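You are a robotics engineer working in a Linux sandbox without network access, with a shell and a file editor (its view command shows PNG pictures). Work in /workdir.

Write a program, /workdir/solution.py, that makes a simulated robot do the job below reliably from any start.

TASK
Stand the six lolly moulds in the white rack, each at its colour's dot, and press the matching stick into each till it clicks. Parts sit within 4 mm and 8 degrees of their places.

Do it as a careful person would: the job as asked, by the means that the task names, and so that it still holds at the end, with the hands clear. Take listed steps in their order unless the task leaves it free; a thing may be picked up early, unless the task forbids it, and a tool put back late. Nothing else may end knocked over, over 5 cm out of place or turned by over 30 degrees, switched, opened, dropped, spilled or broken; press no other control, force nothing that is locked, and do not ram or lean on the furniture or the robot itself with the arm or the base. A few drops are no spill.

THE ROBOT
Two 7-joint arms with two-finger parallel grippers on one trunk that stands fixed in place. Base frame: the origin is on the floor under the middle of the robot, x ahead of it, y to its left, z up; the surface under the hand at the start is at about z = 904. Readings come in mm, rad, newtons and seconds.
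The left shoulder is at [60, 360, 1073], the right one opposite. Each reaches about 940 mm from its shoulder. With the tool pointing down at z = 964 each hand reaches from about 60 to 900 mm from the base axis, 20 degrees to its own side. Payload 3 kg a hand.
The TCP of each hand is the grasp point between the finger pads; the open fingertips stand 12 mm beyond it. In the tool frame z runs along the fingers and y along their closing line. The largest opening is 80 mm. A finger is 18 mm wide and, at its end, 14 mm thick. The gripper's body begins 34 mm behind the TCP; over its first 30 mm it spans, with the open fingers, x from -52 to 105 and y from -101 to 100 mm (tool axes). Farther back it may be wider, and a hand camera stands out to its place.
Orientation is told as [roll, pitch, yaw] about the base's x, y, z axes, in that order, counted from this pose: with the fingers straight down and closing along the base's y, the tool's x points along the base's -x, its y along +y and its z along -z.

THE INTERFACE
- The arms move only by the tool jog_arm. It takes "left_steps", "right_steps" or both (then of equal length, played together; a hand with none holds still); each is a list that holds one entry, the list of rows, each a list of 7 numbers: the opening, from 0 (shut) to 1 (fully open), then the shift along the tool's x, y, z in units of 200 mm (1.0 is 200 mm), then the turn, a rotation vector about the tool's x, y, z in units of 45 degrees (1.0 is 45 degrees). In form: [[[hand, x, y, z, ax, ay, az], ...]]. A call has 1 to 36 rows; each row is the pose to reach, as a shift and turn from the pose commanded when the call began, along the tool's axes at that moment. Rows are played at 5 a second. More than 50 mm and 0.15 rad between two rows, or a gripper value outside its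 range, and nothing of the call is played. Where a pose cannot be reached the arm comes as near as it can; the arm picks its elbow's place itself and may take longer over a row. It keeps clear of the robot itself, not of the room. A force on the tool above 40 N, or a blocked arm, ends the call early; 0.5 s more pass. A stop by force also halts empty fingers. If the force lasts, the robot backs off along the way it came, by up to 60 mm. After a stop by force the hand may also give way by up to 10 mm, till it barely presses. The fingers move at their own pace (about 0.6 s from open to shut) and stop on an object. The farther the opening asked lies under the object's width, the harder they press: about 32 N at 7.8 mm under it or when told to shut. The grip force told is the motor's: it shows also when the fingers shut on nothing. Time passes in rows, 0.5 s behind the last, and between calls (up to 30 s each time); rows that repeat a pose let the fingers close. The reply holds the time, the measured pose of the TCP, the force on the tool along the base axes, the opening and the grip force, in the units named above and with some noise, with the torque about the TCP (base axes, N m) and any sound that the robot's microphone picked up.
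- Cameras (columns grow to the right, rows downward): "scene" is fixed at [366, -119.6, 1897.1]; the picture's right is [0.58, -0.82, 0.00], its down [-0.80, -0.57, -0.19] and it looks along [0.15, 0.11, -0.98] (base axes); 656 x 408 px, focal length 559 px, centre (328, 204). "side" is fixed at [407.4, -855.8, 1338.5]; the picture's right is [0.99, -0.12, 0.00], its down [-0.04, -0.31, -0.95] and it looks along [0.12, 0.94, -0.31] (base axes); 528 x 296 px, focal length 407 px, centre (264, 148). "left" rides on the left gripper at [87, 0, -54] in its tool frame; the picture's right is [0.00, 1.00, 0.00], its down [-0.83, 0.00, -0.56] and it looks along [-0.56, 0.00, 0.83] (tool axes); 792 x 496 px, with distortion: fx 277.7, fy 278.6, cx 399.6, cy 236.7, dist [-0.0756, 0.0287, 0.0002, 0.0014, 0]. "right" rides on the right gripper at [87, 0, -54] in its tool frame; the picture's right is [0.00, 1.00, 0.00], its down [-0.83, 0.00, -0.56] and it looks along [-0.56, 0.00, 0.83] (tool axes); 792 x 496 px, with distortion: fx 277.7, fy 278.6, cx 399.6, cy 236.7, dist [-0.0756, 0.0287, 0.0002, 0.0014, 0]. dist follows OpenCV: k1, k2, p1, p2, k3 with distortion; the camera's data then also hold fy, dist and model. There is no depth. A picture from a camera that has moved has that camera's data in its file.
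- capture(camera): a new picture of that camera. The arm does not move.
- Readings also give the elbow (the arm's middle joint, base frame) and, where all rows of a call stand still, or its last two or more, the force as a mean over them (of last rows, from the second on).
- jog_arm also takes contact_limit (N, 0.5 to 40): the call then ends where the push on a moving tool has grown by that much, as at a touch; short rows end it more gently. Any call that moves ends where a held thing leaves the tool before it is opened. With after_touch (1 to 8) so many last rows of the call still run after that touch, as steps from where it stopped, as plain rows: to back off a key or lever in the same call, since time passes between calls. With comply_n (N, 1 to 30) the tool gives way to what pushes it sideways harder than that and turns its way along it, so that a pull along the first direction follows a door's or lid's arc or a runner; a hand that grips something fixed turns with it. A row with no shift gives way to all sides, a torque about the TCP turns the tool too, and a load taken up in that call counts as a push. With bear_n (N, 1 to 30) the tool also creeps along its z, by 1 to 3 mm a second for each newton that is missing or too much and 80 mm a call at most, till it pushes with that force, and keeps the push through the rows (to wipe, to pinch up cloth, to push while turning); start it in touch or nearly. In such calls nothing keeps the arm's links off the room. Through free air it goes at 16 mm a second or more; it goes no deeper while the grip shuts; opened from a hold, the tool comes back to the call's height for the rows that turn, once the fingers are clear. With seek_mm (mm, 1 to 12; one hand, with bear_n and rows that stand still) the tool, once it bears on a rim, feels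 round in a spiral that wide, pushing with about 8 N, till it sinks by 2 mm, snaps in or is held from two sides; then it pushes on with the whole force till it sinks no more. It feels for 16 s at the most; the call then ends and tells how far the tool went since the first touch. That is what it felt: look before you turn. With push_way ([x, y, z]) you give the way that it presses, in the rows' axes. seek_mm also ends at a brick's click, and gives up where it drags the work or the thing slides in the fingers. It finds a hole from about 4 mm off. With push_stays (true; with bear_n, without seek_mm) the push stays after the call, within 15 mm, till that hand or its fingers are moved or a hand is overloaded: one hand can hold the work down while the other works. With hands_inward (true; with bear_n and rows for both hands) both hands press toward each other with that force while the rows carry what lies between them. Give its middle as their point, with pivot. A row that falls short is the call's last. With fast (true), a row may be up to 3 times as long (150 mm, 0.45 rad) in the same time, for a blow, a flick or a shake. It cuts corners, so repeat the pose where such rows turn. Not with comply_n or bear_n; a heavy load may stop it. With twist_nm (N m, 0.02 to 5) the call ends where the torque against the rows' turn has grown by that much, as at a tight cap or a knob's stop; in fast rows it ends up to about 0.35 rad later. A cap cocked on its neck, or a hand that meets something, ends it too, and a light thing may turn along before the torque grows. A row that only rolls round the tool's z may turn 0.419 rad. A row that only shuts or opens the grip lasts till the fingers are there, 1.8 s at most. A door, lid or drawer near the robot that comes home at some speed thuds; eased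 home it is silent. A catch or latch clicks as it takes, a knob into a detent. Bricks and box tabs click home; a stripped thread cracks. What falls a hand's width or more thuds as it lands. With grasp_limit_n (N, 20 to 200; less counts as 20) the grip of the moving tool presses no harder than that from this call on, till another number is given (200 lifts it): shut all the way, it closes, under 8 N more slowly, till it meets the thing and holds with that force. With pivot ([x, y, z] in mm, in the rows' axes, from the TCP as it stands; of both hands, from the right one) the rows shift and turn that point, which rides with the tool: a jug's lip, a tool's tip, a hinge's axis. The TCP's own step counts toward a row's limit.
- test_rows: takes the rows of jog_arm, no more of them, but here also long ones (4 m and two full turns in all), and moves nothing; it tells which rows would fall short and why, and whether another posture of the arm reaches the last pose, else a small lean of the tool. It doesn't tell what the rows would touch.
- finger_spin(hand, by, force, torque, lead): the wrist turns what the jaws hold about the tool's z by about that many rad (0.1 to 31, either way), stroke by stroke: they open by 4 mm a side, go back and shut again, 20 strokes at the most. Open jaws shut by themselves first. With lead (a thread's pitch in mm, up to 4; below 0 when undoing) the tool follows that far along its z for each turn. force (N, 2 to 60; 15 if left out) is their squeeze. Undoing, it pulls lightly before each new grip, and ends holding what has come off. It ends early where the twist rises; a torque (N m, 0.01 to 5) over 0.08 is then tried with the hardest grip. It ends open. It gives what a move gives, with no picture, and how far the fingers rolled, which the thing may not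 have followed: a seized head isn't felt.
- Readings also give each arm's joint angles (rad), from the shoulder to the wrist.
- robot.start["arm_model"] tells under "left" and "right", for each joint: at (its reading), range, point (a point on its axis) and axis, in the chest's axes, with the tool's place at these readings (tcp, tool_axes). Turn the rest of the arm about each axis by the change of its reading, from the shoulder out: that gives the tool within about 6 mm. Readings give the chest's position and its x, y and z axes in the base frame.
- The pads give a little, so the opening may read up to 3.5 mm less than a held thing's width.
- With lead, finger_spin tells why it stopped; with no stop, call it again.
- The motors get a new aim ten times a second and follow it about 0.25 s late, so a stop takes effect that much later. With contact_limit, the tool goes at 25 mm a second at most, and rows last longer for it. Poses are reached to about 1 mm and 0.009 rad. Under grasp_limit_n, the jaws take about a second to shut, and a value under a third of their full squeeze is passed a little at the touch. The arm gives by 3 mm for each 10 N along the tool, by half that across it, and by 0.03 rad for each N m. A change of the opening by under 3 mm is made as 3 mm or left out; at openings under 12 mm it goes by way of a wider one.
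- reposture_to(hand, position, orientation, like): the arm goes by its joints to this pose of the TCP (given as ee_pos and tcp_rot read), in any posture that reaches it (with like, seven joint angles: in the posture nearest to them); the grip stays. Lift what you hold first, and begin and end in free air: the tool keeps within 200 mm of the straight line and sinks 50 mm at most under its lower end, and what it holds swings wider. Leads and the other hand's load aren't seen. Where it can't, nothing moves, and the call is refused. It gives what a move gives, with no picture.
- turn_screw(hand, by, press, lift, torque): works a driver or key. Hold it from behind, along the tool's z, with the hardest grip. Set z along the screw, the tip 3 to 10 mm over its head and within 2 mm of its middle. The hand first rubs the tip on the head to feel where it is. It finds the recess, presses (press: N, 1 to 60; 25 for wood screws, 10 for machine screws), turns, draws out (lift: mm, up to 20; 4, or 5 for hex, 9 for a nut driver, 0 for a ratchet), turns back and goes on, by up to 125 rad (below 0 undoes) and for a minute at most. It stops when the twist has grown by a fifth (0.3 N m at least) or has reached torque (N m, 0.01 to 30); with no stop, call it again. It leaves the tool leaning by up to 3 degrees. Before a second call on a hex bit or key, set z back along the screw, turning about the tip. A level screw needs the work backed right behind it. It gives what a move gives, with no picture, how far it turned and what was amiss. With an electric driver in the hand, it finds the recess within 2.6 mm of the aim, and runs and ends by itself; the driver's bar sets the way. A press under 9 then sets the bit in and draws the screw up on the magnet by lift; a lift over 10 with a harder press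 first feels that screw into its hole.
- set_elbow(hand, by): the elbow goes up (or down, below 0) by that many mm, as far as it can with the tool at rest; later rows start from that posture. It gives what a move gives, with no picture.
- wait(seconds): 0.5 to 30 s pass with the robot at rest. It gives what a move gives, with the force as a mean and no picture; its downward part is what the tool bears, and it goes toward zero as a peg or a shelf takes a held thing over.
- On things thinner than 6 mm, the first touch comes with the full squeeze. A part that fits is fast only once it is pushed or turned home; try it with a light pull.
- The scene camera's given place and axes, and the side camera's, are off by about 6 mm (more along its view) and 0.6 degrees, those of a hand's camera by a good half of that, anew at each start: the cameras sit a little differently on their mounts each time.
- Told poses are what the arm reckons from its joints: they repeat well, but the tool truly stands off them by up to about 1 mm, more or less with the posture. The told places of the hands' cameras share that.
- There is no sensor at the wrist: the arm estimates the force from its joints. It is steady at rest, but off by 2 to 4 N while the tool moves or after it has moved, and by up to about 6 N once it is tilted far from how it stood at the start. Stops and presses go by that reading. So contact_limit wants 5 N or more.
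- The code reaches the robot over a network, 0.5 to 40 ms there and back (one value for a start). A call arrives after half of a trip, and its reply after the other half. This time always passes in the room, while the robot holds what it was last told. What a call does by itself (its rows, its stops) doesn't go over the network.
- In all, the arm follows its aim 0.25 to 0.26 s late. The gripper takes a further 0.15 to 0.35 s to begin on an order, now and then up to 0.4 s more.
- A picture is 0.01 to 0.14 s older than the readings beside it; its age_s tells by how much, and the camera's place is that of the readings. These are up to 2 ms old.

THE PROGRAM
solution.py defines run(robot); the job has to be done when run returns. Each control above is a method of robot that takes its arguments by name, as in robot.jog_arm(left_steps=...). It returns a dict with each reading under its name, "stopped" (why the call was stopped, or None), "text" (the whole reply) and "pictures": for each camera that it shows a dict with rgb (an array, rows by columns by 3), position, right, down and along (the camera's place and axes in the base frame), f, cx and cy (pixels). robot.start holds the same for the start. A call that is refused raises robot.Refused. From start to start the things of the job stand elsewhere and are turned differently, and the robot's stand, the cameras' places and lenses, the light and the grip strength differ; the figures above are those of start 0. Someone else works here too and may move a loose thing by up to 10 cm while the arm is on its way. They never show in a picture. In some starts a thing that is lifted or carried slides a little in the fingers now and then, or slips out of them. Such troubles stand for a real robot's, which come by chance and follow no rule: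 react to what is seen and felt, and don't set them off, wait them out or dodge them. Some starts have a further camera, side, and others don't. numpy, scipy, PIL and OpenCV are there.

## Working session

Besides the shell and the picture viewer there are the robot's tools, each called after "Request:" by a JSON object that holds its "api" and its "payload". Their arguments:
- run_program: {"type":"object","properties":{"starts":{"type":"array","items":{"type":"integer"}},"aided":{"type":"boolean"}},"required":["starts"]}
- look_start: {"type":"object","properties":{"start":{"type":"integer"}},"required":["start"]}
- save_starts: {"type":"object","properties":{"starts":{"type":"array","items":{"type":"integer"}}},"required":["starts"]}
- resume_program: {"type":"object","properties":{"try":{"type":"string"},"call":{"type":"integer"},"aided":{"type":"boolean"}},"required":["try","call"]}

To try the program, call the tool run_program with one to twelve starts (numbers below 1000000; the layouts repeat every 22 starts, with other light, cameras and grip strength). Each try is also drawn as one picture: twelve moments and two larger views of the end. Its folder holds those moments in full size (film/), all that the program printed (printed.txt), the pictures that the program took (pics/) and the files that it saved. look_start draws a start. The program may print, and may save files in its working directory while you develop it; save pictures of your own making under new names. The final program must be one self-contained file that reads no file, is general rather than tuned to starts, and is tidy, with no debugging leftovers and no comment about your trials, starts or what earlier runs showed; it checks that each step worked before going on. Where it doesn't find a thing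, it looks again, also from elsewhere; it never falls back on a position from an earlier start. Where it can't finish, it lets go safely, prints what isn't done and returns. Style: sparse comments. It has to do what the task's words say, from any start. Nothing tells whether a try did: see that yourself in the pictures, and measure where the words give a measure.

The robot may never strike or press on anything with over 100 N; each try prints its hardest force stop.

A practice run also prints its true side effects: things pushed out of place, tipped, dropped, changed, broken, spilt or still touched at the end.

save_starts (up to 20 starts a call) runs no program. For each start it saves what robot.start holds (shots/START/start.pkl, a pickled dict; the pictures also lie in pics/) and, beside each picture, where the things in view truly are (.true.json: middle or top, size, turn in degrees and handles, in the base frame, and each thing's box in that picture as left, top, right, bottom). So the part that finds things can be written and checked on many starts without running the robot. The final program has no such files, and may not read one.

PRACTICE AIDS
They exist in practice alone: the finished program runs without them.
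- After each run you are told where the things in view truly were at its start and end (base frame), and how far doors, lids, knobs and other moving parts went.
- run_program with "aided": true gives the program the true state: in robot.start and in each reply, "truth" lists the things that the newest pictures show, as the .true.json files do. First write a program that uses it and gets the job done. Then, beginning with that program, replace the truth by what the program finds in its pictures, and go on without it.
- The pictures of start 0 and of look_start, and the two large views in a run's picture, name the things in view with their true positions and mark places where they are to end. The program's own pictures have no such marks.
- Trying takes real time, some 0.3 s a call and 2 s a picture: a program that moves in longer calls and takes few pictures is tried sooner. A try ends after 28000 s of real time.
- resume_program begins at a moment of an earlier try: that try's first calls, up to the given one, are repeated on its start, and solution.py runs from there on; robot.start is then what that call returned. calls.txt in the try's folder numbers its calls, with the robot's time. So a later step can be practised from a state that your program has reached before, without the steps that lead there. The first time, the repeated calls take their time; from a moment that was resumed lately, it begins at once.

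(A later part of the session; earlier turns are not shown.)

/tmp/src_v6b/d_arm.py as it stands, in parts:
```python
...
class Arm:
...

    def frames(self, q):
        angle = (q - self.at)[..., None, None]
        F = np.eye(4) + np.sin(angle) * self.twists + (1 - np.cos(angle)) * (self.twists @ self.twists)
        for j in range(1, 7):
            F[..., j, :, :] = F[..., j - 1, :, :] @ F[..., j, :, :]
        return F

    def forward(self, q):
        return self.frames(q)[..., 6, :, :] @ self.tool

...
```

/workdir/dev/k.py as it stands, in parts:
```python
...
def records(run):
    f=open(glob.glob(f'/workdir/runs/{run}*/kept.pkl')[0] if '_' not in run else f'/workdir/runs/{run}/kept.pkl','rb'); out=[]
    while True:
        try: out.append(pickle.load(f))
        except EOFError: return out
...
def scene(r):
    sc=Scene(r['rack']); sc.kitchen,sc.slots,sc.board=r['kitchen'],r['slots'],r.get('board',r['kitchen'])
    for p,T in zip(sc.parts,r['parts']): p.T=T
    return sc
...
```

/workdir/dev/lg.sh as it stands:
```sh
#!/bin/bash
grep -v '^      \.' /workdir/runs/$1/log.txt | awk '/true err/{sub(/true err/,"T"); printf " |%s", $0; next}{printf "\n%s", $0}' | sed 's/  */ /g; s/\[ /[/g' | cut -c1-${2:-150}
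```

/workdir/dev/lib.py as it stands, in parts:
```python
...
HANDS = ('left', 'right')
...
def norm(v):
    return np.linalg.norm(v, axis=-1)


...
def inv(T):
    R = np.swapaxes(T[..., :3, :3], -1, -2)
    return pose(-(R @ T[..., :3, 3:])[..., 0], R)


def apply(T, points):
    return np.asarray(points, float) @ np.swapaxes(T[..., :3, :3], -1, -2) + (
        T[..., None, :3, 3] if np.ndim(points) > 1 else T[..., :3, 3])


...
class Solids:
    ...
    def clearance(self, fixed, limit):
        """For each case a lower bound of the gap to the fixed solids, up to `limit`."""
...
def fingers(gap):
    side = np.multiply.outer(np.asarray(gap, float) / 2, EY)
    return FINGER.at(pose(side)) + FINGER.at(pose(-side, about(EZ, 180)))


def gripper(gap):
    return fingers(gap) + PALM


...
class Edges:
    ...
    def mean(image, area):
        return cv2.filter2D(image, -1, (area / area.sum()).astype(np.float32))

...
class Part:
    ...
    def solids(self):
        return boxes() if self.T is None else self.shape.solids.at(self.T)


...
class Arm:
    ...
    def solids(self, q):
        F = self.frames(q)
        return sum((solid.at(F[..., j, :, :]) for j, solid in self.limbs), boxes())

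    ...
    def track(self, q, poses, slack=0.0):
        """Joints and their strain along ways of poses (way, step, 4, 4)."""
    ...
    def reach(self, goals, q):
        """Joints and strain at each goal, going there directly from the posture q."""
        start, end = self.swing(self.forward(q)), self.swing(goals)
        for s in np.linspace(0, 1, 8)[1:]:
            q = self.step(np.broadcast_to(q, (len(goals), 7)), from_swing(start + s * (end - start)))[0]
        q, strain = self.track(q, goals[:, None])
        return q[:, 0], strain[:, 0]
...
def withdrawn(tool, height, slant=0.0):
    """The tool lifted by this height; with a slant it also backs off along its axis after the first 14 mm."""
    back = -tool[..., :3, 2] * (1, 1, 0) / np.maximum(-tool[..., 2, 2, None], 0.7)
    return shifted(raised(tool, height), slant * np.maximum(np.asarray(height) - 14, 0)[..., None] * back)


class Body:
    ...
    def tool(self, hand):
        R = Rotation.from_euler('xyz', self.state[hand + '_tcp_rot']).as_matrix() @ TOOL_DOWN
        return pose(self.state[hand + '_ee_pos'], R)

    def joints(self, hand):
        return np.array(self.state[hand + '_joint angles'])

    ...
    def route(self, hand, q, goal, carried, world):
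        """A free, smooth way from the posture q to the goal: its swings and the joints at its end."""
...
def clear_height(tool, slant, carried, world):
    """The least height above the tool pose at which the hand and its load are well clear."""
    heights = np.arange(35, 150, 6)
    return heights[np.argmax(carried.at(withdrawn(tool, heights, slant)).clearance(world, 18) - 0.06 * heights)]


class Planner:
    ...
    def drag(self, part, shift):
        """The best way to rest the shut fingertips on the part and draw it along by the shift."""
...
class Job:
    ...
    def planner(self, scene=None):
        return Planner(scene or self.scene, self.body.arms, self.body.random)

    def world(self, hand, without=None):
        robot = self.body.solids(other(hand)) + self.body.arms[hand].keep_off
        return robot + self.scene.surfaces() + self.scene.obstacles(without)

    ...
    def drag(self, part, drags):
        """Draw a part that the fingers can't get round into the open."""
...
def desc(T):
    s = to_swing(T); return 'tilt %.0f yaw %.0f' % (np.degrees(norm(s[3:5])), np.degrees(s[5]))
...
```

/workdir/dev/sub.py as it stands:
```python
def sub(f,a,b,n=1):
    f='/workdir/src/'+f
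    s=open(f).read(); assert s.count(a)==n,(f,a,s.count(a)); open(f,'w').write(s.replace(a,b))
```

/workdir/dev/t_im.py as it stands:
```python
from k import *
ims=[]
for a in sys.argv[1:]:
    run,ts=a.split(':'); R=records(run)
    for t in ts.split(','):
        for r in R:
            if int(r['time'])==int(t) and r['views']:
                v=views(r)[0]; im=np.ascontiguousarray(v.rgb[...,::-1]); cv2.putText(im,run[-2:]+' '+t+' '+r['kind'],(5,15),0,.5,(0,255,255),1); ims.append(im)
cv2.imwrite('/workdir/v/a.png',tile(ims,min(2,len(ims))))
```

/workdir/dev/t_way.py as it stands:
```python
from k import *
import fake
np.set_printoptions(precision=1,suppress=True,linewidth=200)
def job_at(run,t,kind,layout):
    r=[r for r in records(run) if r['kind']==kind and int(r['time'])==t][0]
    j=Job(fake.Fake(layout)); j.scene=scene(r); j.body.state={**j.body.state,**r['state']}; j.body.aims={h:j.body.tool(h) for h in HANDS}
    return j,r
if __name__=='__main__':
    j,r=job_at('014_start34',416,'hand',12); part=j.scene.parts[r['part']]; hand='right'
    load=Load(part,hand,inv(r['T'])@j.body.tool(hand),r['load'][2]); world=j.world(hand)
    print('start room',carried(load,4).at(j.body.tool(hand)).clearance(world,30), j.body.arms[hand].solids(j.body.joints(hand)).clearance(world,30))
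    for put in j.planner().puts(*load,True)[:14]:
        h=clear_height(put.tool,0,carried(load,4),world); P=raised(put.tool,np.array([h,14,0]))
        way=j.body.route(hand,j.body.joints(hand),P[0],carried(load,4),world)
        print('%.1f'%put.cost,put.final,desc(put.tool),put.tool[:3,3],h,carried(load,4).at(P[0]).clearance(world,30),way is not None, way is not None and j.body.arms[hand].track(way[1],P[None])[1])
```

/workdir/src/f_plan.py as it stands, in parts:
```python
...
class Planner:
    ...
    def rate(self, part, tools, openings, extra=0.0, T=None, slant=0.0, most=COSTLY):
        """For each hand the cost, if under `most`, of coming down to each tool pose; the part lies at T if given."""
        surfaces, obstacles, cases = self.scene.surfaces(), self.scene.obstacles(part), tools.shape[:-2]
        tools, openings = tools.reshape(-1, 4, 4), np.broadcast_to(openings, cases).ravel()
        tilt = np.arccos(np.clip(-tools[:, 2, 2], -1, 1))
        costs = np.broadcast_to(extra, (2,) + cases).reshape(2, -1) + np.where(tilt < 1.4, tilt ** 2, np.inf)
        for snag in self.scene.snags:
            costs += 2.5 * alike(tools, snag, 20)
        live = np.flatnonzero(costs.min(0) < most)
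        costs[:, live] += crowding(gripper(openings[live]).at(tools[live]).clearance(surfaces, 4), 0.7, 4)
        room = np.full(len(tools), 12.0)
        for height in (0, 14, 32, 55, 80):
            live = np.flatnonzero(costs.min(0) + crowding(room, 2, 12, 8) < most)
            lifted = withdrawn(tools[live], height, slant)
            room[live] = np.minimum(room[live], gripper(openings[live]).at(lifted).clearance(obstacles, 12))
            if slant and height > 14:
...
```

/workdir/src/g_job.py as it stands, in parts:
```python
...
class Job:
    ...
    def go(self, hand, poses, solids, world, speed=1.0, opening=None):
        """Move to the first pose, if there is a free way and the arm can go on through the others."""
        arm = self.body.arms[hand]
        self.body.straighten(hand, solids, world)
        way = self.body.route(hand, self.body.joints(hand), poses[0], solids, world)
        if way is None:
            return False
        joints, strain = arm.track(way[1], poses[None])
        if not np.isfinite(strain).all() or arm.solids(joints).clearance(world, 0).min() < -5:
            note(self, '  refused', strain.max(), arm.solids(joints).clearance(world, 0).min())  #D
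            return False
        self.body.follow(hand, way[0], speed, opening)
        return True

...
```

Request:
{"api": "run_program", "payload": {"starts": [1017,49,27,5], "aided": true}}

```text
start 1017: the program ran to its end; ended at 982 s after 374 calls; force stops 0; side effects: none; picture: runs/031_start1017/film.png
truly, at the start (base frame, mm): red lolly mould middle [813.0, -172.0, 954.0], turned -90.0 degrees; orange lolly mould middle [841.0, -387.0, 922.0], turned -86.0 degrees; yellow lolly mould middle [878.0, 78.0, 914.0], turned 150.0 degrees; green lolly mould middle [813.0, -226.0, 954.0], turned -90.0 degrees; blue lolly mould middle [813.0, -118.0, 954.0], turned -90.0 degrees; purple lolly mould middle [907.0, -60.0, 922.0], turned 177.0 degrees; red lolly stick middle [632.0, -233.0, 929.0], turned 179.0 degrees; orange lolly stick middle [517.0, 72.0, 919.0], turned 128.0 degrees; yellow lolly stick middle [584.0, -280.0, 965.0], turned -90.0 degrees; green lolly stick middle [584.0, -64.0, 965.0], turned -90.0 degrees; blue lolly stick middle [584.0, -172.0, 965.0], turned -90.0 degrees; purple lolly stick middle [584.0, -118.0, 965.0], turned -90.0 degrees; toaster lever middle [711.0, 180.0, 1030.0], slid to -0.0 (shut 0.0, open 76.0); toaster browning dial middle [602.0, 150.0, 942.0], turned to 100.0 degrees (shut 0.0, open 250.0); toaster cancel button middle [605.0, 210.0, 942.0], slid to -0.0 (shut 0.0, open 2.0); toaster middle [742.0, 180.0, 999.0], turned -90.0 degrees
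truly, at the end (base frame, mm): red lolly mould middle [704.0, -10.0, 961.0], turned -89.0 degrees; orange lolly mould middle [703.0, -63.0, 961.0], turned -90.0 degrees; yellow lolly mould middle [705.0, -118.0, 961.0], turned -90.0 degrees; green lolly mould middle [704.0, -172.0, 961.0], turned -90.0 degrees; blue lolly mould middle [704.0, -225.0, 961.0], turned 91.0 degrees; purple lolly mould middle [704.0, -279.0, 961.0], turned -90.0 degrees; red lolly stick middle [704.0, -10.0, 998.0], turned 90.0 degrees; orange lolly stick middle [703.0, -64.0, 998.0], turned 90.0 degrees; yellow lolly stick middle [704.0, -118.0, 998.0], turned -90.0 degrees; green lolly stick middle [704.0, -171.0, 998.0], turned -90.0 degrees; blue lolly stick middle [704.0, -226.0, 998.0], turned -89.0 degrees; purple lolly stick middle [704.0, -280.0, 998.0], turned -90.0 degrees; kitchen scale tare button middle [569.0, -526.0, 923.0], slid to -0.0 (shut 0.0, open 2.0); kettle switch middle [623.0, 403.0, 942.0], turned to 0.0 degrees (shut 0.0, open 14.0); kettle lid middle [721.0, 455.0, 1119.0], turned to -0.0 degrees (shut 0.0, open 82.0); mug middle [605.0, -650.0, 951.0], turned -110.0 degrees
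truly, parts that move: toaster lever slides from 0 (shut) to 76 (open) mm: -0 at the start, -0 to -0 on the way, -0 at the end; toaster browning dial turns from 0 (shut) to 250 (open) degrees: 100 at the start, 100 to 100 on the way, 100 at the end; toaster cancel button slides from 0 (shut) to 2 (open) mm: -0 at the start, -0 to -0 on the way, -0 at the end; kitchen scale tare button slides from 0 (shut) to 2 (open) mm: -0 at the start, -0 to -0 on the way, -0 at the end; kettle switch turns from 0 (shut) to 14 (open) degrees: 0 at the start, 0 to 0 on the way, 0 at the end; kettle lid turns from 0 (shut) to 82 (open) degrees: -0 at the start, -0 to -0 on the way, -0 at the end; dial turns from 0 (shut) to 355 (open) degrees: 0 at the start, 0 to 0 on the way, 0 at the end
Looking again, since there is no free way to the yellow mould.
Looking again, since the right hand did not arrive.
All six moulds stand in the rack with their sticks in.
sim 982 real 3588 cpu 836

start 49: the program ran to its end; ended at 1030 s after 393 calls; force stops 0; side effects: none; picture: runs/031_start49/film.png
truly, at the start (base frame, mm): red lolly mould middle [813.0, -172.0, 954.0], turned -90.0 degrees; orange lolly mould middle [841.0, -387.0, 922.0], turned -86.0 degrees; yellow lolly mould middle [878.0, 77.0, 914.0], turned 150.0 degrees; green lolly mould middle [813.0, -226.0, 954.0], turned -90.0 degrees; blue lolly mould middle [813.0, -118.0, 954.0], turned -90.0 degrees; purple lolly mould middle [907.0, -60.0, 922.0], turned 177.0 degrees; red lolly stick middle [632.0, -233.0, 929.0], turned 179.0 degrees; orange lolly stick middle [517.0, 72.0, 919.0], turned 128.0 degrees; yellow lolly stick middle [584.0, -280.0, 965.0], turned -90.0 degrees; green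 lolly stick middle [584.0, -64.0, 965.0], turned -90.0 degrees; blue lolly stick middle [584.0, -172.0, 965.0], turned -90.0 degrees; purple lolly stick middle [584.0, -118.0, 965.0], turned -90.0 degrees; toaster lever middle [711.0, 180.0, 1030.0], slid to -0.0 (shut 0.0, open 76.0); toaster browning dial middle [602.0, 150.0, 942.0], turned to 100.0 degrees (shut 0.0, open 250.0); kitchen scale tare button middle [569.0, -526.0, 923.0], slid to -0.0 (shut 0.0, open 2.0); kitchen scale middle [660.0, -480.0, 913.0], turned -96.0 degrees
truly, at the end (base frame, mm): red lolly mould middle [698.0, -15.0, 961.0], turned -90.0 degrees; orange lolly mould middle [699.0, -70.0, 961.0], turned -90.0 degrees; yellow lolly mould middle [699.0, -123.0, 961.0], turned -90.0 degrees; green lolly mould middle [700.0, -177.0, 961.0], turned 90.0 degrees; blue lolly mould middle [700.0, -231.0, 961.0], turned 90.0 degrees; purple lolly mould middle [700.0, -286.0, 961.0], turned -89.0 degrees; red lolly stick middle [698.0, -14.0, 998.0], turned 90.0 degrees; orange lolly stick middle [699.0, -70.0, 999.0], turned 90.0 degrees; yellow lolly stick middle [699.0, -124.0, 998.0], turned -90.0 degrees; green lolly stick middle [700.0, -177.0, 998.0], turned -90.0 degrees; blue lolly stick middle [700.0, -232.0, 998.0], turned -90.0 degrees; purple lolly stick middle [700.0, -286.0, 999.0], turned -90.0 degrees; kitchen scale tare button middle [569.0, -526.0, 923.0], slid to -0.0 (shut 0.0, open 2.0); kettle switch middle [624.0, 402.0, 942.0], turned to 0.0 degrees (shut 0.0, open 14.0); kettle lid middle [721.0, 454.0, 1119.0], turned to -0.0 degrees (shut 0.0, open 82.0); mug middle [605.0, -650.0, 951.0], turned -110.0 degrees
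truly, parts that move: toaster lever slides from 0 (shut) to 76 (open) mm: -0 at the start, -0 to -0 on the way, -0 at the end; toaster browning dial turns from 0 (shut) to 250 (open) degrees: 100 at the start, 100 to 100 on the way, 100 at the end; kitchen scale tare button slides from 0 (shut) to 2 (open) mm: -0 at the start, -0 to -0 on the way, -0 at the end; toaster cancel button slides from 0 (shut) to 2 (open) mm: -0 at the start, -0 to -0 on the way, -0 at the end; kettle switch turns from 0 (shut) to 14 (open) degrees: 0 at the start, 0 to 0 on the way, 0 at the end; kettle lid turns from 0 (shut) to 82 (open) degrees: -0 at the start, -0 to -0 on the way, -0 at the end; dial turns from 0 (shut) to 355 (open) degrees: 0 at the start, 0 to 0 on the way, 0 at the end
Looking again, since there is no free way to the yellow mould.
Looking again, since the fingers missed the yellow mould.
All six moulds stand in the rack with their sticks in.
sim 1029 real 3586 cpu 808

start 27: the program ran to its end; ended at 1381 s after 516 calls; force stops 0; side effects: none; picture: runs/031_start27/film.png
truly, at the start (base frame, mm): red lolly mould middle [813.0, -172.0, 954.0], turned -90.0 degrees; orange lolly mould middle [841.0, -387.0, 922.0], turned -86.0 degrees; yellow lolly mould middle [878.0, 78.0, 914.0], turned 150.0 degrees; green lolly mould middle [813.0, -226.0, 954.0], turned -90.0 degrees; blue lolly mould middle [813.0, -118.0, 954.0], turned -90.0 degrees; purple lolly mould middle [907.0, -60.0, 922.0], turned 177.0 degrees; red lolly stick middle [632.0, -233.0, 929.0], turned 179.0 degrees; orange lolly stick middle [517.0, 72.0, 919.0], turned 128.0 degrees; yellow lolly stick middle [584.0, -280.0, 965.0], turned -90.0 degrees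; green lolly stick middle [584.0, -64.0, 965.0], turned -90.0 degrees; blue lolly stick middle [584.0, -172.0, 965.0], turned -90.0 degrees; purple lolly stick middle [584.0, -118.0, 965.0], turned -90.0 degrees; toaster browning dial middle [602.0, 150.0, 942.0], turned to 100.0 degrees (shut 0.0, open 250.0); toaster lever middle [711.0, 180.0, 1030.0], slid to -0.0 (shut 0.0, open 76.0); toaster cancel button middle [605.0, 210.0, 942.0], slid to -0.0 (shut 0.0, open 2.0); toaster middle [742.0, 180.0, 999.0], turned -90.0 degrees
truly, at the end (base frame, mm): red lolly mould middle [705.0, -11.0, 961.0], turned -90.0 degrees; orange lolly mould middle [704.0, -66.0, 961.0], turned -90.0 degrees; yellow lolly mould middle [704.0, -119.0, 961.0], turned -90.0 degrees; green lolly mould middle [703.0, -172.0, 961.0], turned 90.0 degrees; blue lolly mould middle [703.0, -226.0, 961.0], turned 90.0 degrees; purple lolly mould middle [703.0, -280.0, 961.0], turned -89.0 degrees; red lolly stick middle [705.0, -12.0, 998.0], turned 89.0 degrees; orange lolly stick middle [704.0, -66.0, 998.0], turned 90.0 degrees; yellow lolly stick middle [704.0, -119.0, 998.0], turned -91.0 degrees; green lolly stick middle [703.0, -172.0, 998.0], turned -90.0 degrees; blue lolly stick middle [703.0, -226.0, 998.0], turned -90.0 degrees; purple lolly stick middle [703.0, -280.0, 998.0], turned -89.0 degrees; kitchen scale tare button middle [569.0, -526.0, 923.0], slid to -0.0 (shut 0.0, open 2.0); kettle switch middle [623.0, 403.0, 942.0], turned to 0.0 degrees (shut 0.0, open 14.0); kettle lid middle [721.0, 455.0, 1119.0], turned to -0.0 degrees (shut 0.0, open 82.0); mug middle [605.0, -650.0, 951.0], turned -110.0 degrees
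truly, parts that move: toaster browning dial turns from 0 (shut) to 250 (open) degrees: 100 at the start, 100 to 100 on the way, 100 at the end; toaster lever slides from 0 (shut) to 76 (open) mm: -0 at the start, -0 to -0 on the way, -0 at the end; toaster cancel button slides from 0 (shut) to 2 (open) mm: -0 at the start, -0 to -0 on the way, -0 at the end; kitchen scale tare button slides from 0 (shut) to 2 (open) mm: -0 at the start, -0 to -0 on the way, -0 at the end; kettle switch turns from 0 (shut) to 14 (open) degrees: 0 at the start, 0 to 0 on the way, 0 at the end; kettle lid turns from 0 (shut) to 82 (open) degrees: -0 at the start, -0 to -0 on the way, -0 at the end; dial turns from 0 (shut) to 355 (open) degrees: 0 at the start, 0 to 0 on the way, 0 at the end; top drawer slides from 0 (shut) to 475 (open) mm: 0 at the start, 0 to 0 on the way, 0 at the end
Looking again, since there is no free way to the yellow mould.
Looking again, since there is no free way to the yellow mould.
Looking again, since there is no free way to the yellow mould.
Looking again, since there is no free way to the yellow mould.
Looking again, since the right hand has lost its load.
Looking again, since there is no free way with the orange mould.
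Looking again, since the right hand has lost its load.
All six moulds stand in the rack with their sticks in.
sim 1380 real 4863 cpu 1372

start 5: the program ran to its end; ended at 990 s after 363 calls; force stops 0; side effects: none; picture: runs/031_start5/film.png
truly, at the start (base frame, mm): red lolly mould middle [813.0, -172.0, 954.0], turned -90.0 degrees; orange lolly mould middle [841.0, -387.0, 922.0], turned -86.0 degrees; yellow lolly mould middle [878.0, 78.0, 914.0], turned 150.0 degrees; green lolly mould middle [813.0, -226.0, 954.0], turned -90.0 degrees; blue lolly mould middle [813.0, -118.0, 954.0], turned -90.0 degrees; purple lolly mould middle [907.0, -60.0, 922.0], turned 177.0 degrees; red lolly stick middle [632.0, -233.0, 929.0], turned 179.0 degrees; orange lolly stick middle [517.0, 72.0, 919.0], turned 128.0 degrees; yellow lolly stick middle [584.0, -280.0, 965.0], turned -90.0 degrees; green lolly stick middle [584.0, -64.0, 965.0], turned -90.0 degrees; blue lolly stick middle [584.0, -172.0, 965.0], turned -90.0 degrees; purple lolly stick middle [584.0, -118.0, 965.0], turned -90.0 degrees; kitchen scale middle [660.0, -480.0, 913.0], turned -96.0 degrees; toaster lever middle [711.0, 180.0, 1030.0], slid to -0.0 (shut 0.0, open 76.0); kitchen scale tare button middle [569.0, -526.0, 923.0], slid to -0.0 (shut 0.0, open 2.0); toaster browning dial middle [602.0, 150.0, 942.0], turned to 100.0 degrees (shut 0.0, open 250.0)
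truly, at the end (base frame, mm): red lolly mould middle [703.0, -10.0, 961.0], turned -90.0 degrees; orange lolly mould middle [704.0, -64.0, 961.0], turned -91.0 degrees; yellow lolly mould middle [936.0, 37.0, 914.0], turned 148.0 degrees; green lolly mould middle [704.0, -171.0, 961.0], turned 90.0 degrees; blue lolly mould middle [705.0, -227.0, 961.0], turned 90.0 degrees; purple lolly mould middle [704.0, -279.0, 961.0], turned -90.0 degrees; red lolly stick middle [702.0, -10.0, 998.0], turned 90.0 degrees; orange lolly stick middle [704.0, -65.0, 998.0], turned 90.0 degrees; yellow lolly stick middle [584.0, -280.0, 965.0], turned -90.0 degrees; green lolly stick middle [704.0, -171.0, 998.0], turned -90.0 degrees; blue lolly stick middle [705.0, -226.0, 998.0], turned -90.0 degrees; purple lolly stick middle [704.0, -278.0, 998.0], turned -90.0 degrees; kitchen scale tare button middle [569.0, -526.0, 923.0], slid to -0.0 (shut 0.0, open 2.0); kettle switch middle [623.0, 403.0, 942.0], turned to 0.0 degrees (shut 0.0, open 14.0); kettle lid middle [721.0, 455.0, 1119.0], turned to -0.0 degrees (shut 0.0, open 82.0); mug middle [605.0, -650.0, 951.0], turned -110.0 degrees
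truly, parts that move: toaster lever slides from 0 (shut) to 76 (open) mm: -0 at the start, -0 to -0 on the way, -0 at the end; kitchen scale tare button slides from 0 (shut) to 2 (open) mm: -0 at the start, -0 to -0 on the way, -0 at the end; toaster browning dial turns from 0 (shut) to 250 (open) degrees: 100 at the start, 100 to 100 on the way, 100 at the end; toaster cancel button slides from 0 (shut) to 2 (open) mm: -0 at the start, -0 to -0 on the way, -0 at the end; kettle switch turns from 0 (shut) to 14 (open) degrees: 0 at the start, 0 to 0 on the way, 0 at the end; kettle lid turns from 0 (shut) to 82 (open) degrees: -0 at the start, -0 to -0 on the way, -0 at the end; dial turns from 0 (shut) to 355 (open) degrees: 0 at the start, 0 to 0 on the way, 0 at the end
Looking again, since the yellow mould is not where it was.
Looking again, since there is no free way to the yellow mould.
Looking again, since there is no free way to the yellow mould.
Looking again, since there is no free way to the yellow mould.
Looking again, since there is no free way to the yellow mould.
Not done: yellow mould, yellow stick.
sim 990 real 4263 cpu 1432
```

```bash
cd /workdir; for r in 031_start5 031_start27 031_start49 031_start1017; do echo == $r; bash dev/lg.sh $r 150 | awk '/take /{y=($0~/yellow mould/)} /survey/{y=0} y||/TROUBLE|survey|pressing. yellow/{print} ' | grep -v 'put \|lowered' | head -48; done
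```

```text
== 031_start5
30 survey [703.6 -145.4 913.9] []
30 pressing? yellow mould inf inf
68 take yellow mould right cost 83.6 tilt 45 yaw -108 DRAG [6.4 -24.2 0. ] op 0
68 hover 0.00 105 [0. 0. 0. 0. 0. 0.] | T [-39.3 27.6 -0.5] tilt 88/88
68 TROUBLE the yellow mould is not where it was
103 survey [703.2 -145.4 913.9] []
103 pressing? yellow mould inf inf
485 TROUBLE there is no free way to the yellow mould
549 survey [703.4 -145.1 913.9] []
549 pressing? yellow mould inf inf
549 TROUBLE there is no free way to the yellow mould
614 survey [703.4 -145. 913.9] []
614 pressing? yellow mould inf inf
614 TROUBLE there is no free way to the yellow mould
678 survey [703.5 -145. 913.9] []
678 pressing? yellow mould inf inf
678 TROUBLE there is no free way to the yellow mould
743 survey [703.5 -145. 913.9] []
983 survey [703.3 -145.1 913.9] []
== 031_start27
31 survey [703.8 -145.3 914.7] []
31 pressing? yellow mould inf inf
63 TROUBLE there is no free way to the yellow mould
94 survey [703.8 -145.5 914.7] []
94 pressing? yellow mould inf inf
126 TROUBLE there is no free way to the yellow mould
158 survey [703.9 -145.6 914.7] []
158 pressing? yellow mould inf inf
189 TROUBLE there is no free way to the yellow mould
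230 survey [703.8 -145.5 914.7] []
230 pressing? yellow mould inf inf
261 TROUBLE there is no free way to the yellow mould
293 survey [703.8 -145.4 914.7] []
293 pressing? yellow mould inf inf
437 TROUBLE the right hand has lost its load
474 survey [703.8 -145.5 914.7] []
474 pressing? yellow mould inf inf
508 take yellow mould right cost 39.6 tilt 36 yaw 87 DRAG [0.1 -50. -0. ] op 0
508 hover 0.86 71 [1. -1.3 -0.1 -0.1 0. -0.3] | T [-0. -1.8 0.7] tilt 88/88
515 dragged [863.6 27.3 939.2] [-1.0, 2.6, 6.1] | T [1. -3.8 0.7] tilt 88/88
517 dragged [863.1 3.3 939.2] [0.7, 3.8, 7.4] | T [1.1 -4.8 -2.3] tilt 88/83
557 survey [703.9 -145.5 914.7] []
557 pressing? yellow mould 27.9 23.6
880 TROUBLE there is no free way with the orange mould
930 survey [704. -145.9 914.7] []
930 pressing? yellow mould 18.6 18.5
999 take yellow mould right cost 23.6 tilt 27 yaw 23 [0. -12.5 -30.7] w 39.0 op 78
999 hover 0.79 57 [0.2 -0.7 -0.1 0. 0. -0.1] | T [-0.1 -0.2 0.6] tilt 88/88
1006 gap 33.9
1009 hand 0.58 73 [-1. -0.9 0.2 2.1 4.2 -0.7] | T [-6. -1.9 -2.2] tilt 94/87
1019 hand 0.41 72 [-0.2 -0.2 0.2 0. 0. -0. ] | T [2.4 -5.2 -2.9] tilt 88/80
1034 take yellow mould right cost 4.5 tilt 43 yaw 130 [0. -8.5 30. ] w 39.0 op 51
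1034 hover 0.92 115 [-1. 3.5 -0.2 0.1 0.1 -3.1] | T [0.6 -0.5 0.6] tilt 88/88
1038 gap 38.5
1040 hand 0.85 147 [-0.2 0.1 -0. -0.1 -0.1 0.1] | T [0.4 -0.1 0.4] tilt 88/88
1046 TROUBLE the right hand has lost its load
1083 survey [704.1 -146.3 914.7] []
1109 take yellow mould right cost 0.0 tilt 0 yaw 11 [0. 0. 30.] w 23.0 op 35
1109 hover 0.85 110 [1.1 0.5 -0.1 -0. 0.1 0.9] | T [0.5 -0.9 0.5] tilt 0/0
1113 gap 22.0
1114 hand 0.83 139 [0.3 -0.5 -0.5 0.6 0.2 -0.1] | T [0.7 -0.1 -0.3] tilt 0/0
1120 hand 0.80 141 [0.1 0.1 -0. 0. 0.1 -0. ] | T [0.2 0.2 -0.4] tilt 0/0
1374 survey [703.4 -146.4 914.7] []
== 031_start49
30 survey [703.2 -145.4 913.6] []
30 pressing? yellow mould inf inf
62 TROUBLE there is no free way to the yellow mould
93 survey [703.2 -145.3 913.6] []
93 pressing? yellow mould inf inf
131 take yellow mould right cost 78.3 tilt 44 yaw -107 DRAG [-6.5 -24.1 -0. ] op 0
131 hover 0.90 100 [-0.1 -0. -0.1 0.1 0. -0.3] | T [-0.9 0.1 -0.6] tilt 88/88
137 dragged [869.1 17.6 936.9] [8.7, 5.4, 5.2] | T [-6.4 -0.1 -0.6] tilt 88/88
177 survey [698.8 -148.4 913.6] []
177 pressing? yellow mould 31.7 26.2
212 take yellow mould right cost 30.3 tilt 31 yaw 94 DRAG [-0. -50. -0.] op 0
212 hover 0.86 74 [-0.4 -0.1 -0.2 -0.1 0.1 0.4] | T [-0.8 -0.2 -0.5] tilt 88/88
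219 dragged [859. 6.5 936.9] [1.4, 2.5, 5.0] | T [0.2 -3.2 -0.5] tilt 88/88
221 dragged [859.2 -18.1 937.1] [1.7, 3.8, 4.7] | T [0.2 -3.2 -0.5] tilt 88/88
256 survey [698.7 -148.5 913.6] []
256 pressing? yellow mould 18.2 18.6
607 take yellow mould right cost 18.2 tilt 28 yaw -152 [0. -16. -10.5] w 39.0 op 68
607 hover 0.91 116 [0.6 0. -0.2 0.1 -0.1 0.5] | T [0. -0.1 -0.3] tilt 88/88
611 gap 0.0
611 TROUBLE the fingers missed the yellow mould
650 survey [698.8 -150.1 913.6] []
650 pressing? yellow mould inf 25.4
687 take yellow mould right cost 25.7 tilt 31 yaw -153 [0. 14.8 -40.3] w 39.0 op 49
687 hover 0.91 105 [-0.6 0.5 -0.1 -0. 0. 0.3] | T [-1.3 0.1 -0.5] tilt 88/88
692 gap 32.7
694 hand 0.84 139 [-0.5 0.3 1.3 -0.2 -0.2 0.3] | T [-0.4 -0.4 -0.6] tilt 88/88
709 hand 0.91 144 [0. -0.2 0.5 0.1 0.1 0.1] | T [-1.5 0.2 -0.9] tilt 88/88
729 take yellow mould left cost 4.6 tilt 43 yaw 160 [0. 8.5 21. ] w 39.0 op 51
729 hover 0.90 116 [0.3 -0.2 0.4 -0. -0. 0.2] | T [-0.5 0.4 -0. ] tilt 88/88
733 gap 37.6
735 hand 0.83 131 [0.4 0.1 0.4 -0.1 0. 0.1] | T [-0.1 -0.2 -0.2] tilt 88/88
746 hand 0.79 132 [-0.2 -0.1 0.2 0. -0.1 -0.1] | T [-0.1 -0.6 -0.3] tilt 0/0
768 take yellow mould right cost 0.0 tilt 0 yaw -170 [0. 0. 30.] w 23.0 op 35
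768 hover 0.68 111 [-2.1 0.1 0. -0. 0. 0.1] | T [-1.9 -0.4 -0.6] tilt 0/0
771 gap 22.1
773 hand 0.61 139 [-0.6 -0.1 0.5 0.2 0.7 0. ] | T [-1.9 -0.3 -1.2] tilt 0/0
778 hand 0.79 139 [0.5 0.1 -0.1 -0. 0.1 -0. ] | T [-0. 0.2 -1.7] tilt 0/0
1022 survey [698.8 -150.4 913.6] []
== 031_start1017
30 survey [703.9 -144.5 914.7] []
30 pressing? yellow mould inf inf
61 TROUBLE there is no free way to the yellow mould
91 survey [703.7 -144.3 914.7] []
91 pressing? yellow mould inf inf
281 TROUBLE the right hand did not arrive
323 survey [703.8 -143.3 914.7] []
323 pressing? yellow mould inf inf
357 take yellow mould right cost 40.4 tilt 37 yaw 87 DRAG [-0.1 -50. -0. ] op 0
357 hover 0.84 74 [0.8 -2.6 -0.2 -0.2 0.1 0.2] | T [0.3 -2.3 0.6] tilt 88/88
364 dragged [864.3 25.2 939.3] [-3.7, 3.1, 7.6] | T [1.2 -3.3 0.6] tilt 88/87
367 dragged [864.1 0.6 939.6] [-2.6, 0.5, 5.1] | T [0.2 -3.3 0.6] tilt 88/87
403 survey [703.9 -143.6 914.7] []
403 pressing? yellow mould 17.9 18.3
627 take yellow mould right cost 18.3 tilt 27 yaw -156 [0. -14.1 -28.9] w 39.0 op 76
627 hover 0.92 118 [1.1 -0.1 0.3 -0.1 -0.2 0.3] | T [0.6 0.1 1. ] tilt 88/88
631 gap 32.7
633 hand 0.50 129 [0. -1.5 0.8 -0.5 0.7 -5.5] | T [-14.8 -8.1 -2.9] tilt 89/88
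649 hand 0.52 129 [-0.2 -0.2 0.3 0.1 0.1 -0. ] | T [15.7 -5.1 -3.6] tilt 88/87
673 take yellow mould left cost 4.6 tilt 43 yaw 160 [0. -8.5 21. ] w 39.0 op 51
673 hover 0.91 121 [-15.4 5.3 0.1 -0. -0. 0.1] | T [0.7 0.3 0.9] tilt 88/88
680 take yellow mould left cost 4.7 tilt 43 yaw 160 [0. -8.5 21. ] w 39.0 op 51
680 hover 0.92 117 [0.1 0.6 -0.1 0.1 0.2 -0. ] | T [0.8 0.9 0.8] tilt 88/88
684 gap 37.8
685 hand 0.81 135 [0.4 0.3 0.9 -0.4 0. 0.3] | T [0.1 0.4 0.3] tilt 88/88
697 hand 0.83 136 [-0.1 -0. 0.1 -0. -0.1 -0.1] | T [0.4 -0.8 0.4] tilt 0/0
720 take yellow mould right cost 0.0 tilt 0 yaw -170 [0. 0. 30.] w 23.0 op 35
720 hover 0.74 120 [0.7 2.2 -0.3 -0.2 -0.1 -0.3] | T [-0.2 0.1 0.3] tilt 0/0
723 gap 21.9
725 hand 0.67 153 [-0.9 -0.2 1.1 -0. 0.4 -0.1] | T [-1.1 0.5 -0.7] tilt 1/0
730 hand 0.79 153 [0.3 -0. -0.2 0.2 -0.1 -0.1] | T [0.8 1.2 -0.2] tilt 1/1
976 survey [704. -143.7 914.7] []
```

```bash
cd /workdir; awk '$1==30 && $2=="survey"{f=1} f{print} $2=="survey" && $1>100{exit}' runs/031_start5/log.txt | sed 's/  */ /g' | cut -c1-200 | head -30; grep -l "not where it was\|has moved" runs/*/printed.txt runs/*/log.txt | tr '\n' ' '; cd dev; export OMP_NUM_THREADS=1; python - <<'E'
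from k import *
for r in records('031_start5')[:6]:
    t=r['truth'].get('yellow mould'); print(r['kind'],r['time'],t and t['centre'],t and t.get('turn'),r['parts'][2] is not None and r['parts'][2][:3,3].round(1))
E
python t_im.py 031_start5:68; sed -n 1,30p ../runs/031_start5/calls.txt | cut -c1-150
```

```text
30 survey [ 703.6 -145.4 913.9] []
30 pressing? orange mould 10.8 10.9
30 pressing? yellow mould inf inf
 . drift 0.55 room 58 sway 10
 . 62.1 r n1 [ 761. -286. 1116.] e[-0.7 0.3 -0.5] F[-1.3 -1.6 1.5] g80.0 0.03
62 refused inf 0.0
62 refused inf 0.0
 . 68.9 r n30 [857. 19. 981.] e[-0.2 0.5 0.5] F[-0.6 -0.7 0.5] g0.0 
68 take yellow mould right cost 83.6 tilt 45 yaw -108 DRAG [ 6.4 -24.2 0. ] op 0
68 hover 0.00 105 [0. 0. 0. 0. 0. 0.]
 true err [-39.3 27.6 -0.5] tilt 88/88
68 TROUBLE the yellow mould is not where it was
 . drift 0.51 room 15 sway 13
 . 70.9 r n1 [856. 20. 982.] e[0.1 0.1 0. ] F[-0.4 -2.2 2.9] g0.0 0.02
 . 75.4 r n20 [ 330. -430. 1194.] e[-0.3 0.4 -0.7] F[-1.6 -0.7 -0.5] g80.0 
 . 79.2 l n16 [ 727. 14. 1116.] e[ 0.2 -0.9 -0.9] F[-2.3 -0.2 1.1] g80.0 
 . 82.2 l n12 [ 721. -3. 1109.] e[-0.1 -0.7 0.2] F[-2.9 0.1 1.2] g80.0 
 . 85.0 l n11 [ 680. -51. 1119.] e[ 0.4 -0.3 -0.2] F[-2.1 -0.1 1.4] g80.0 
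 . drift 0.63 room 25 sway 14
 . 86.7 l n1 [ 680. -51. 1119.] e[ 0. 0.3 -0.2] F[-2.4 -0.2 2.2] g80.0 0.05
 . 89.2 l n10 [ 500. -18. 1154.] e[-0.3 -0.4 0.6] F[-1.3 0.3 2.1] g80.0 
 . 92.5 l n13 [ 330. 430. 1194.] e[0.9 0.6 1. ] F[-1.3 -1.7 1.9] g80.0 
 . 94.7 r n8 [ 499. -272. 1154.] e[ 0.1 0.7 -0.2] F[-0.7 -0.8 1.2] g80.0 
 . 97.3 r n10 [ 692. -232. 1119.] e[1.4 0. 1.4] F[-0.4 -0.9 2. ] g80.0 
 . 100.0 r n11 [ 800. -245. 1109.] e[-0.3 -0.4 -0.2] F[-1.4 0.6 0.7] g80.0 
 . 103.0 r n12 [ 766. -284. 1116.] e[0.8 0.7 0.6] F[-0.9 0.3 1.5] g80.0 
103 survey [ 703.2 -145.4 913.9] []
runs/011_start0/printed.txt runs/011_start10/printed.txt runs/011_start13/printed.txt runs/012_start0/printed.txt runs/012_start10/printed.txt runs/012_start13/printed.txt runs/013_start29/printed.txt runs/013_start31/printed.txt runs/014_start39/printed.txt runs/020_start28/printed.txt runs/023_start48/printed.txt runs/024_start55/printed.txt runs/024_start57/printed.txt runs/027_start10/printed.txt runs/027_start16/printed.txt runs/027_start8/printed.txt runs/027_start9/printed.txt runs/031_start5/printed.txt runs/011_start0/log.txt runs/011_start10/log.txt runs/011_start13/log.txt runs/012_start0/log.txt runs/012_start10/log.txt runs/012_start13/log.txt runs/013_start29/log.txt runs/013_start31/log.txt runs/014_start39/log.txt runs/023_start48/log.txt runs/024_start55/log.txt runs/024_start57/log.txt runs/027_start10/log.txt runs/027_start16/log.txt runs/027_start8/log.txt runs/027_start9/log.txt runs/031_start5/log.txt survey 30.5 [878.0, 78.0, 914.0] None [877.7  77.6 913.5]
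hover 68.9 [917.0, 50.0, 914.0] None [877.7  77.6 913.5]
survey 103.0 [936.0, 37.0, 914.0] None [936.   37.3 913.6]
hover 140.2 [936.0, 37.0, 914.0] None [936.   37.3 913.6]
check 140.2 [936.0, 37.0, 914.0] None [936.   37.3 913.6]
hand 147.2 [936.0, 37.0, 914.0] None [936.   37.3 913.6]
1 2.9 s jog_arm
2 6.5 s jog_arm
3 6.5 s capture
4 10.0 s jog_arm
5 10.0 s capture
6 11.5 s reposture_to
7 14.0 s jog_arm
8 14.0 s capture
9 16.6 s jog_arm
10 16.6 s capture
11 19.8 s jog_arm
12 19.8 s capture
13 21.9 s jog_arm
14 21.9 s capture
15 24.5 s jog_arm
16 24.5 s capture
17 27.1 s jog_arm
18 27.2 s capture
19 30.5 s jog_arm
20 30.5 s capture
21 62.1 s reposture_to
22 68.9 s jog_arm
23 68.9 s capture
24 70.9 s reposture_to
25 75.4 s jog_arm
26 79.2 s jog_arm
27 79.2 s capture
28 82.2 s jog_arm
29 82.2 s capture
30 85.0 s jog_arm
```

View /workdir/v/a.png

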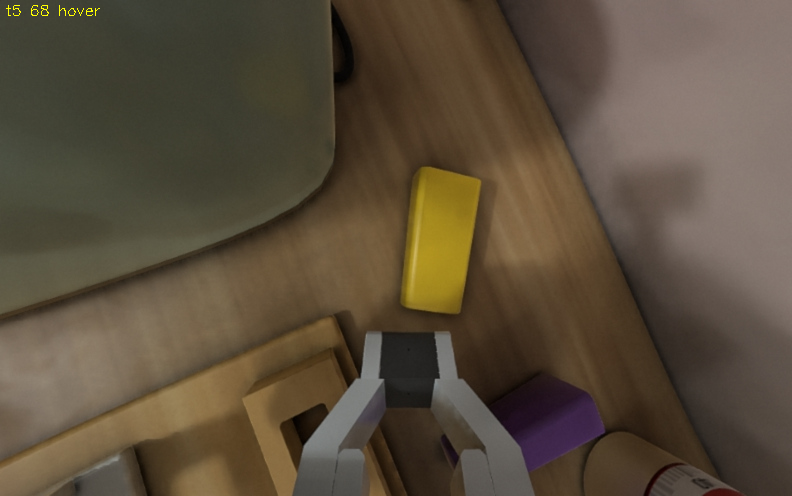

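```bash
cd /workdir; for r in 011_start0 011_start10 011_start13 012_start0 012_start10 012_start13 013_start29 013_start31 014_start39 023_start48 024_start55 024_start57; do echo == $r; bash dev/lg.sh $r 150 | grep -B2 -E 'not where it was|has moved' | head -4; done
```

```text
== 011_start0
66 take yellow mould left cost 5.3 tilt 2 yaw -167 [0. -8.5 -28. ] w 39.0 op 51
66 moved? purple mould 0.004587361841908832 43
66 TROUBLE the purple mould has moved
== 011_start10
466 take purple mould right cost 0.0 tilt 0 yaw -140 [0. 0. 30.] w 23.0 op 35
466 hover 0.25 85 [4.6 -4.5 -0. 0.4 0.3 2.6] | T [1.1 2.2 0.3] tilt 0/0
466 TROUBLE the purple mould is not where it was
--
== 011_start13
153 take purple mould right cost 0.0 tilt 0 yaw 60 [0. 0. 30.] w 23.0 op 35
153 hover 0.20 87 [2.4 -0.5 0. 0.3 0.4 -8.7] | T [-10.7 -17.4 0.4] tilt 1/0
153 TROUBLE the purple mould is not where it was
--
== 012_start0
418 take red stick right cost 0.0 tilt 0 yaw 89 [0. 0. 28.] w 12.0 op 24
418 hover 0.20 68 [0.7 -1. -0. 0. -0. -1.1] | T [1.1 1.8 6.5] tilt 0/2
418 TROUBLE the red stick is not where it was
== 012_start10
425 take green mould right cost 13.6 tilt 1 yaw 90 [0. 0. 30.] w 23.0 op 39
425 hover 0.19 7 [2.6 0.5 0. -0. 0.1 0.5] | T [3.7 0.7 6. ] tilt 0/0
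425 TROUBLE the green mould is not where it was
== 012_start13
486 take purple stick left cost 5.5 tilt 75 yaw -179 [0. 7. 34.] w 18.0 op 30
486 hover 0.49 46 [0.3 1.2 0. -0.1 0.2 -0.9] | T [4.5 -1.6 -5.6] tilt 21/0
486 TROUBLE the rack has moved
== 013_start29
446 take yellow stick right cost 0.0 tilt 0 yaw 90 [0. 0. 36.] w 12.0 op 24
446 hover 0.24 60 [-2.8 -1.4 -0. -0. -0. 0.2] | T [-65.5 49.4 69.5] tilt 0/102
446 TROUBLE the yellow stick is not where it was
== 013_start31
134 take orange mould left cost 0.0 tilt 0 yaw -70 [0. 0. 30.] w 23.0 op 35
134 hover 0.09 111 [-1.3 -1.5 0. -0. 0. 1. ] | T [-27.9 -10.7 29.4] tilt 0/88
134 TROUBLE the orange mould is not where it was
== 014_start39
492 take green stick left cost 4.2 tilt 26 yaw 177 [0. -6.9 25.8] w 18.0 op 31
492 hover 0.32 91 [0.1 0.7 -0.1 0. -0. 0.1] | T [0.2 0.3 1.1] tilt 102/102
492 TROUBLE the green stick is not where it was
--
== 023_start48
249 take orange mould right cost 7.1 tilt 13 yaw -72 [0. -8.3 22.5] w 39.0 op 53
249 hover 0.34 130 [-0.9 -1.5 0.2 -0.3 -0.1 -2.9] | T [0.6 -2.4 2. ] tilt 93/88
249 TROUBLE the orange mould is not where it was
== 024_start55
537 gap 18.2
539 hand 0.76 39 [0.6 -0.4 0.4 1.6 4.3 -0. ] | T [0.1 1.9 -1.2] tilt 98/101
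539 TROUBLE the rack has moved
== 024_start57
221 gap 23.0
223 hand 0.75 157 [-0.8 0.2 -1.4 -0.4 -0.7 -0.8] | T [0.7 -0.1 0.2] tilt 5/5
223 TROUBLE the rack has moved
```

```bash
cd /workdir/dev; cat > t_dr6.py <<'E'
from t_way import *
import time,copy
run=sys.argv[1]; t=int(sys.argv[2]); k=int(sys.argv[3]); lay=int(sys.argv[4])
j,r=job_at(run,t,'survey',lay)
sc=j.scene; part=sc.parts[k]
pl=j.planner(); hand='right'; arm=j.body.arms[hand]; world=j.world(hand)
print(arm.low,arm.high)
for sh in eval(sys.argv[5]):
    d=pl.drag(part,np.array([*sh,0.]))
    if not np.isfinite(d.cost): print(sh,'inf'); continue
    height=clear_height(d.tool,d.slant,gripper(0),world)
    way=withdrawn(d.tool,np.array([height,14,0]),d.slant)
    print(sh,'%.1f'%d.cost,desc(d.tool),(inv(part.T)@d.tool)[:3,3],'plan joints',np.round(arm.track(arm.reach(way[:1],arm.rest)[0],way[None])[0][0,-1],2).tolist())
    for name,q in (('here',j.body.joints(hand)),('ideal',arm.reach(j.body.tool(hand)[None],arm.rest)[0][0]),('home',arm.rest)):
      for _ in range(2):
        w=j.body.route(hand,q,way[0],gripper(0)+fingers(80),world)
        if w is None: print('   ',name,None); continue
        J,s=arm.track(w[1],way[None]); print('   ',name,s[0],arm.solids(J).clearance(world,20)[0],np.round(J[0,-1],2).tolist())
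E
export OMP_NUM_THREADS=1; python t_dr6.py 031_start27 31 2 5 '[(0,-25),(6.4,-24),(0,-50)]' > /tmp/o1 & python t_dr6.py 031_start5 103 2 5 '[(-25,0),(-50,0),(-43,-25),(-18,-18)]' > /tmp/o2; wait; cat /tmp/o1 /tmp/o2
```

```text
[-2.9 -1.7 -2.9  0.1 -2.9 -0.6 -3.6] [2.9 1.7 2.9 3.  2.9 3.1 2.1]
(0, -25) 22.0 tilt 45 yaw -106 [ 13.7 -27.7 -33.2] plan joints [0.32, 1.21, 0.23, 0.74, 0.43, 0.59, 1.9]
    here [0.5 1.4 1.4] [20.  12.6  1.3] [0.35, 1.2, 0.16, 0.74, 0.52, 0.6, 1.87]
    here [0.5 1.4 1.4] [20.  12.6  1.3] [0.35, 1.2, 0.16, 0.74, 0.52, 0.6, 1.87]
    ideal [0.3 inf inf] [20.  14.2  2.8] [0.51, 1.22, -0.23, 0.69, 0.94, 0.69, 1.77]
    ideal [0.3 inf inf] [20.  14.2  2.8] [0.51, 1.22, -0.23, 0.69, 0.95, 0.69, 1.77]
    home [0.7 1.5 1.5] [20.  10.9 -0.4] [0.31, 1.21, 0.26, 0.74, 0.4, 0.58, 1.91]
    home [0.6 1.5 1.5] [20.  11.6  0.3] [0.33, 1.21, 0.22, 0.74, 0.44, 0.59, 1.89]
(6.4, -24) 23.2 tilt 45 yaw -107 [ 13.1 -27.7 -33.1] plan joints [0.33, 1.2, 0.23, 0.75, 0.4, 0.59, 1.94]
    here [0.5 1.6 1.6] [20.  12.9  1.5] [0.36, 1.2, 0.15, 0.74, 0.49, 0.6, 1.91]
    here [0.5 1.6 1.6] [20.  12.8  1.4] [0.36, 1.2, 0.15, 0.74, 0.49, 0.6, 1.91]
    ideal [0.3 inf inf] [20.  14.4  2.9] [0.51, 1.22, -0.22, 0.7, 0.91, 0.69, 1.8]
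    ideal [0.3 inf inf] [20.  14.3  2.8] [0.52, 1.22, -0.25, 0.69, 0.93, 0.69, 1.8]
    home [0.7 1.7 1.7] [20.  11.  -0.4] [0.31, 1.21, 0.26, 0.75, 0.36, 0.58, 1.95]
    home [0.7 1.7 1.7] [20.  11.4  0. ] [0.32, 1.21, 0.24, 0.75, 0.39, 0.58, 1.94]
(0, -50) 44.4 tilt 35 yaw 95 [ -2.8 -29.6 -26. ] plan joints [0.44, 1.18, 0.07, 0.73, 0.08, 0.63, -1.26]
    here [0. 1. 1.] [20.  14.4  2.8] [0.3, 1.22, 0.39, 0.72, -0.33, 0.64, -1.12]
    here [0. 1. 1.] [20.  14.4  2.8] [0.3, 1.22, 0.39, 0.72, -0.33, 0.64, -1.12]
    ideal [0.  0.9 1. ] [20.  12.3  6.2] [0.47, 1.18, -0.01, 0.73, 0.17, 0.63, -1.29]
    ideal [0.  0.9 1. ] [20.  12.3  6.2] [0.47, 1.18, -0.01, 0.73, 0.17, 0.63, -1.29]
    home [0.  0.9 0.9] [20.  16.2  6.9] [0.43, 1.18, 0.08, 0.73, 0.06, 0.63, -1.25]
    home [0.  0.9 0.9] [20.  16.2  6.9] [0.43, 1.18, 0.08, 0.73, 0.06, 0.63, -1.25]
[-2.9 -1.7 -2.9  0.1 -2.9 -0.6 -3.6] [2.9 1.7 2.9 3.  2.9 3.1 2.1]
(-25, 0) inf
(-50, 0) inf
(-43, -25) inf
(-18, -18) inf
```

```bash
cd /workdir/dev; python - <<'E'
from sub import sub
sub('d_arm.py','''    def frames(self, q):
''','''    def in_range(self, tools):
        """A quick test: whether the outstretched arm would get its wrist to where these tool poses need it."""
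        p = self.points
        shoulder, wrist = apply(inv(tools), p[1]), apply(inv(self.tool), p[4])
        distance = np.hypot(norm(shoulder[:, :2]) - norm(wrist[:2]), shoulder[:, 2] - wrist[2])
        return distance < norm(p[3] - p[1]) + norm(p[4] - p[3]) - 4

    def frames(self, q):
''')
sub('f_plan.py','''        for snag in self.scene.snags:
''','''        costs[~np.array([arm.in_range(tools) for arm in self.arms.values()])] = np.inf
        for snag in self.scene.snags:
''')
sub('g_job.py',"joints, strain = arm.track(way[1], poses[None])","joints, strain = arm.track(way[1], poses[None], slack=0.05)")
E
cd ..; bash dev/build.sh; cd dev; export OMP_NUM_THREADS=1; python - <<'E'
from t_way import *
j,r=job_at('031_start5',103,'survey',5)
for h in HANDS:
    a=j.body.arms[h]; p=a.points
    print(p, apply(inv(a.tool),p[4]), norm(p[3]-p[1])+norm(p[4]-p[3]))
    q=np.random.default_rng(0).uniform(a.low,a.high,(20000,7)); q[:,3]=0.72
    T=a.forward(q); s=apply(inv(T),p[1]); w=apply(inv(a.tool),p[4]); print(np.hypot(norm(s[:,:2])-norm(w[:2]),s[:,2]-w[2]).max(), a.in_range(T).mean())
E
time python t_dr6.py 031_start5 103 2 5 '[(-25,0),(-50,0),(-43,-25),(-18,-18)]'
```

```text
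[[  60.1  360.1 1073.1]
 [  60.1  360.1 1073.1]
 [  -1.7  386.5 1381.9]
 [  67.4  344.9 1399.3]
 [ 399.8  145.6 1462.6]
 [ 399.8  145.6 1462.6]
 [ 475.5  100.7 1355.6]] [  75.7   44.9 -207. ] 719.3404327592777
713.6865657905693 1.0
[[  60.1 -359.9 1073.1]
 [  60.1 -359.9 1073.1]
 [  15.8 -360.9 1386. ]
 [  97.4 -359.1 1397.6]
 [ 489.4 -350.9 1420.6]
 [ 489.4 -350.9 1420.6]
 [ 577.5 -349.1 1313.6]] [  88.    -1.8 -207.1] 719.3974630986093
713.7328508002245 1.0
[-2.9 -1.7 -2.9  0.1 -2.9 -0.6 -3.6] [2.9 1.7 2.9 3.  2.9 3.1 2.1]
(-25, 0) inf
(-50, 0) inf
(-43, -25) inf
(-18, -18) inf
real	0m9.321s
user	0m8.431s
sys	0m0.150s
```

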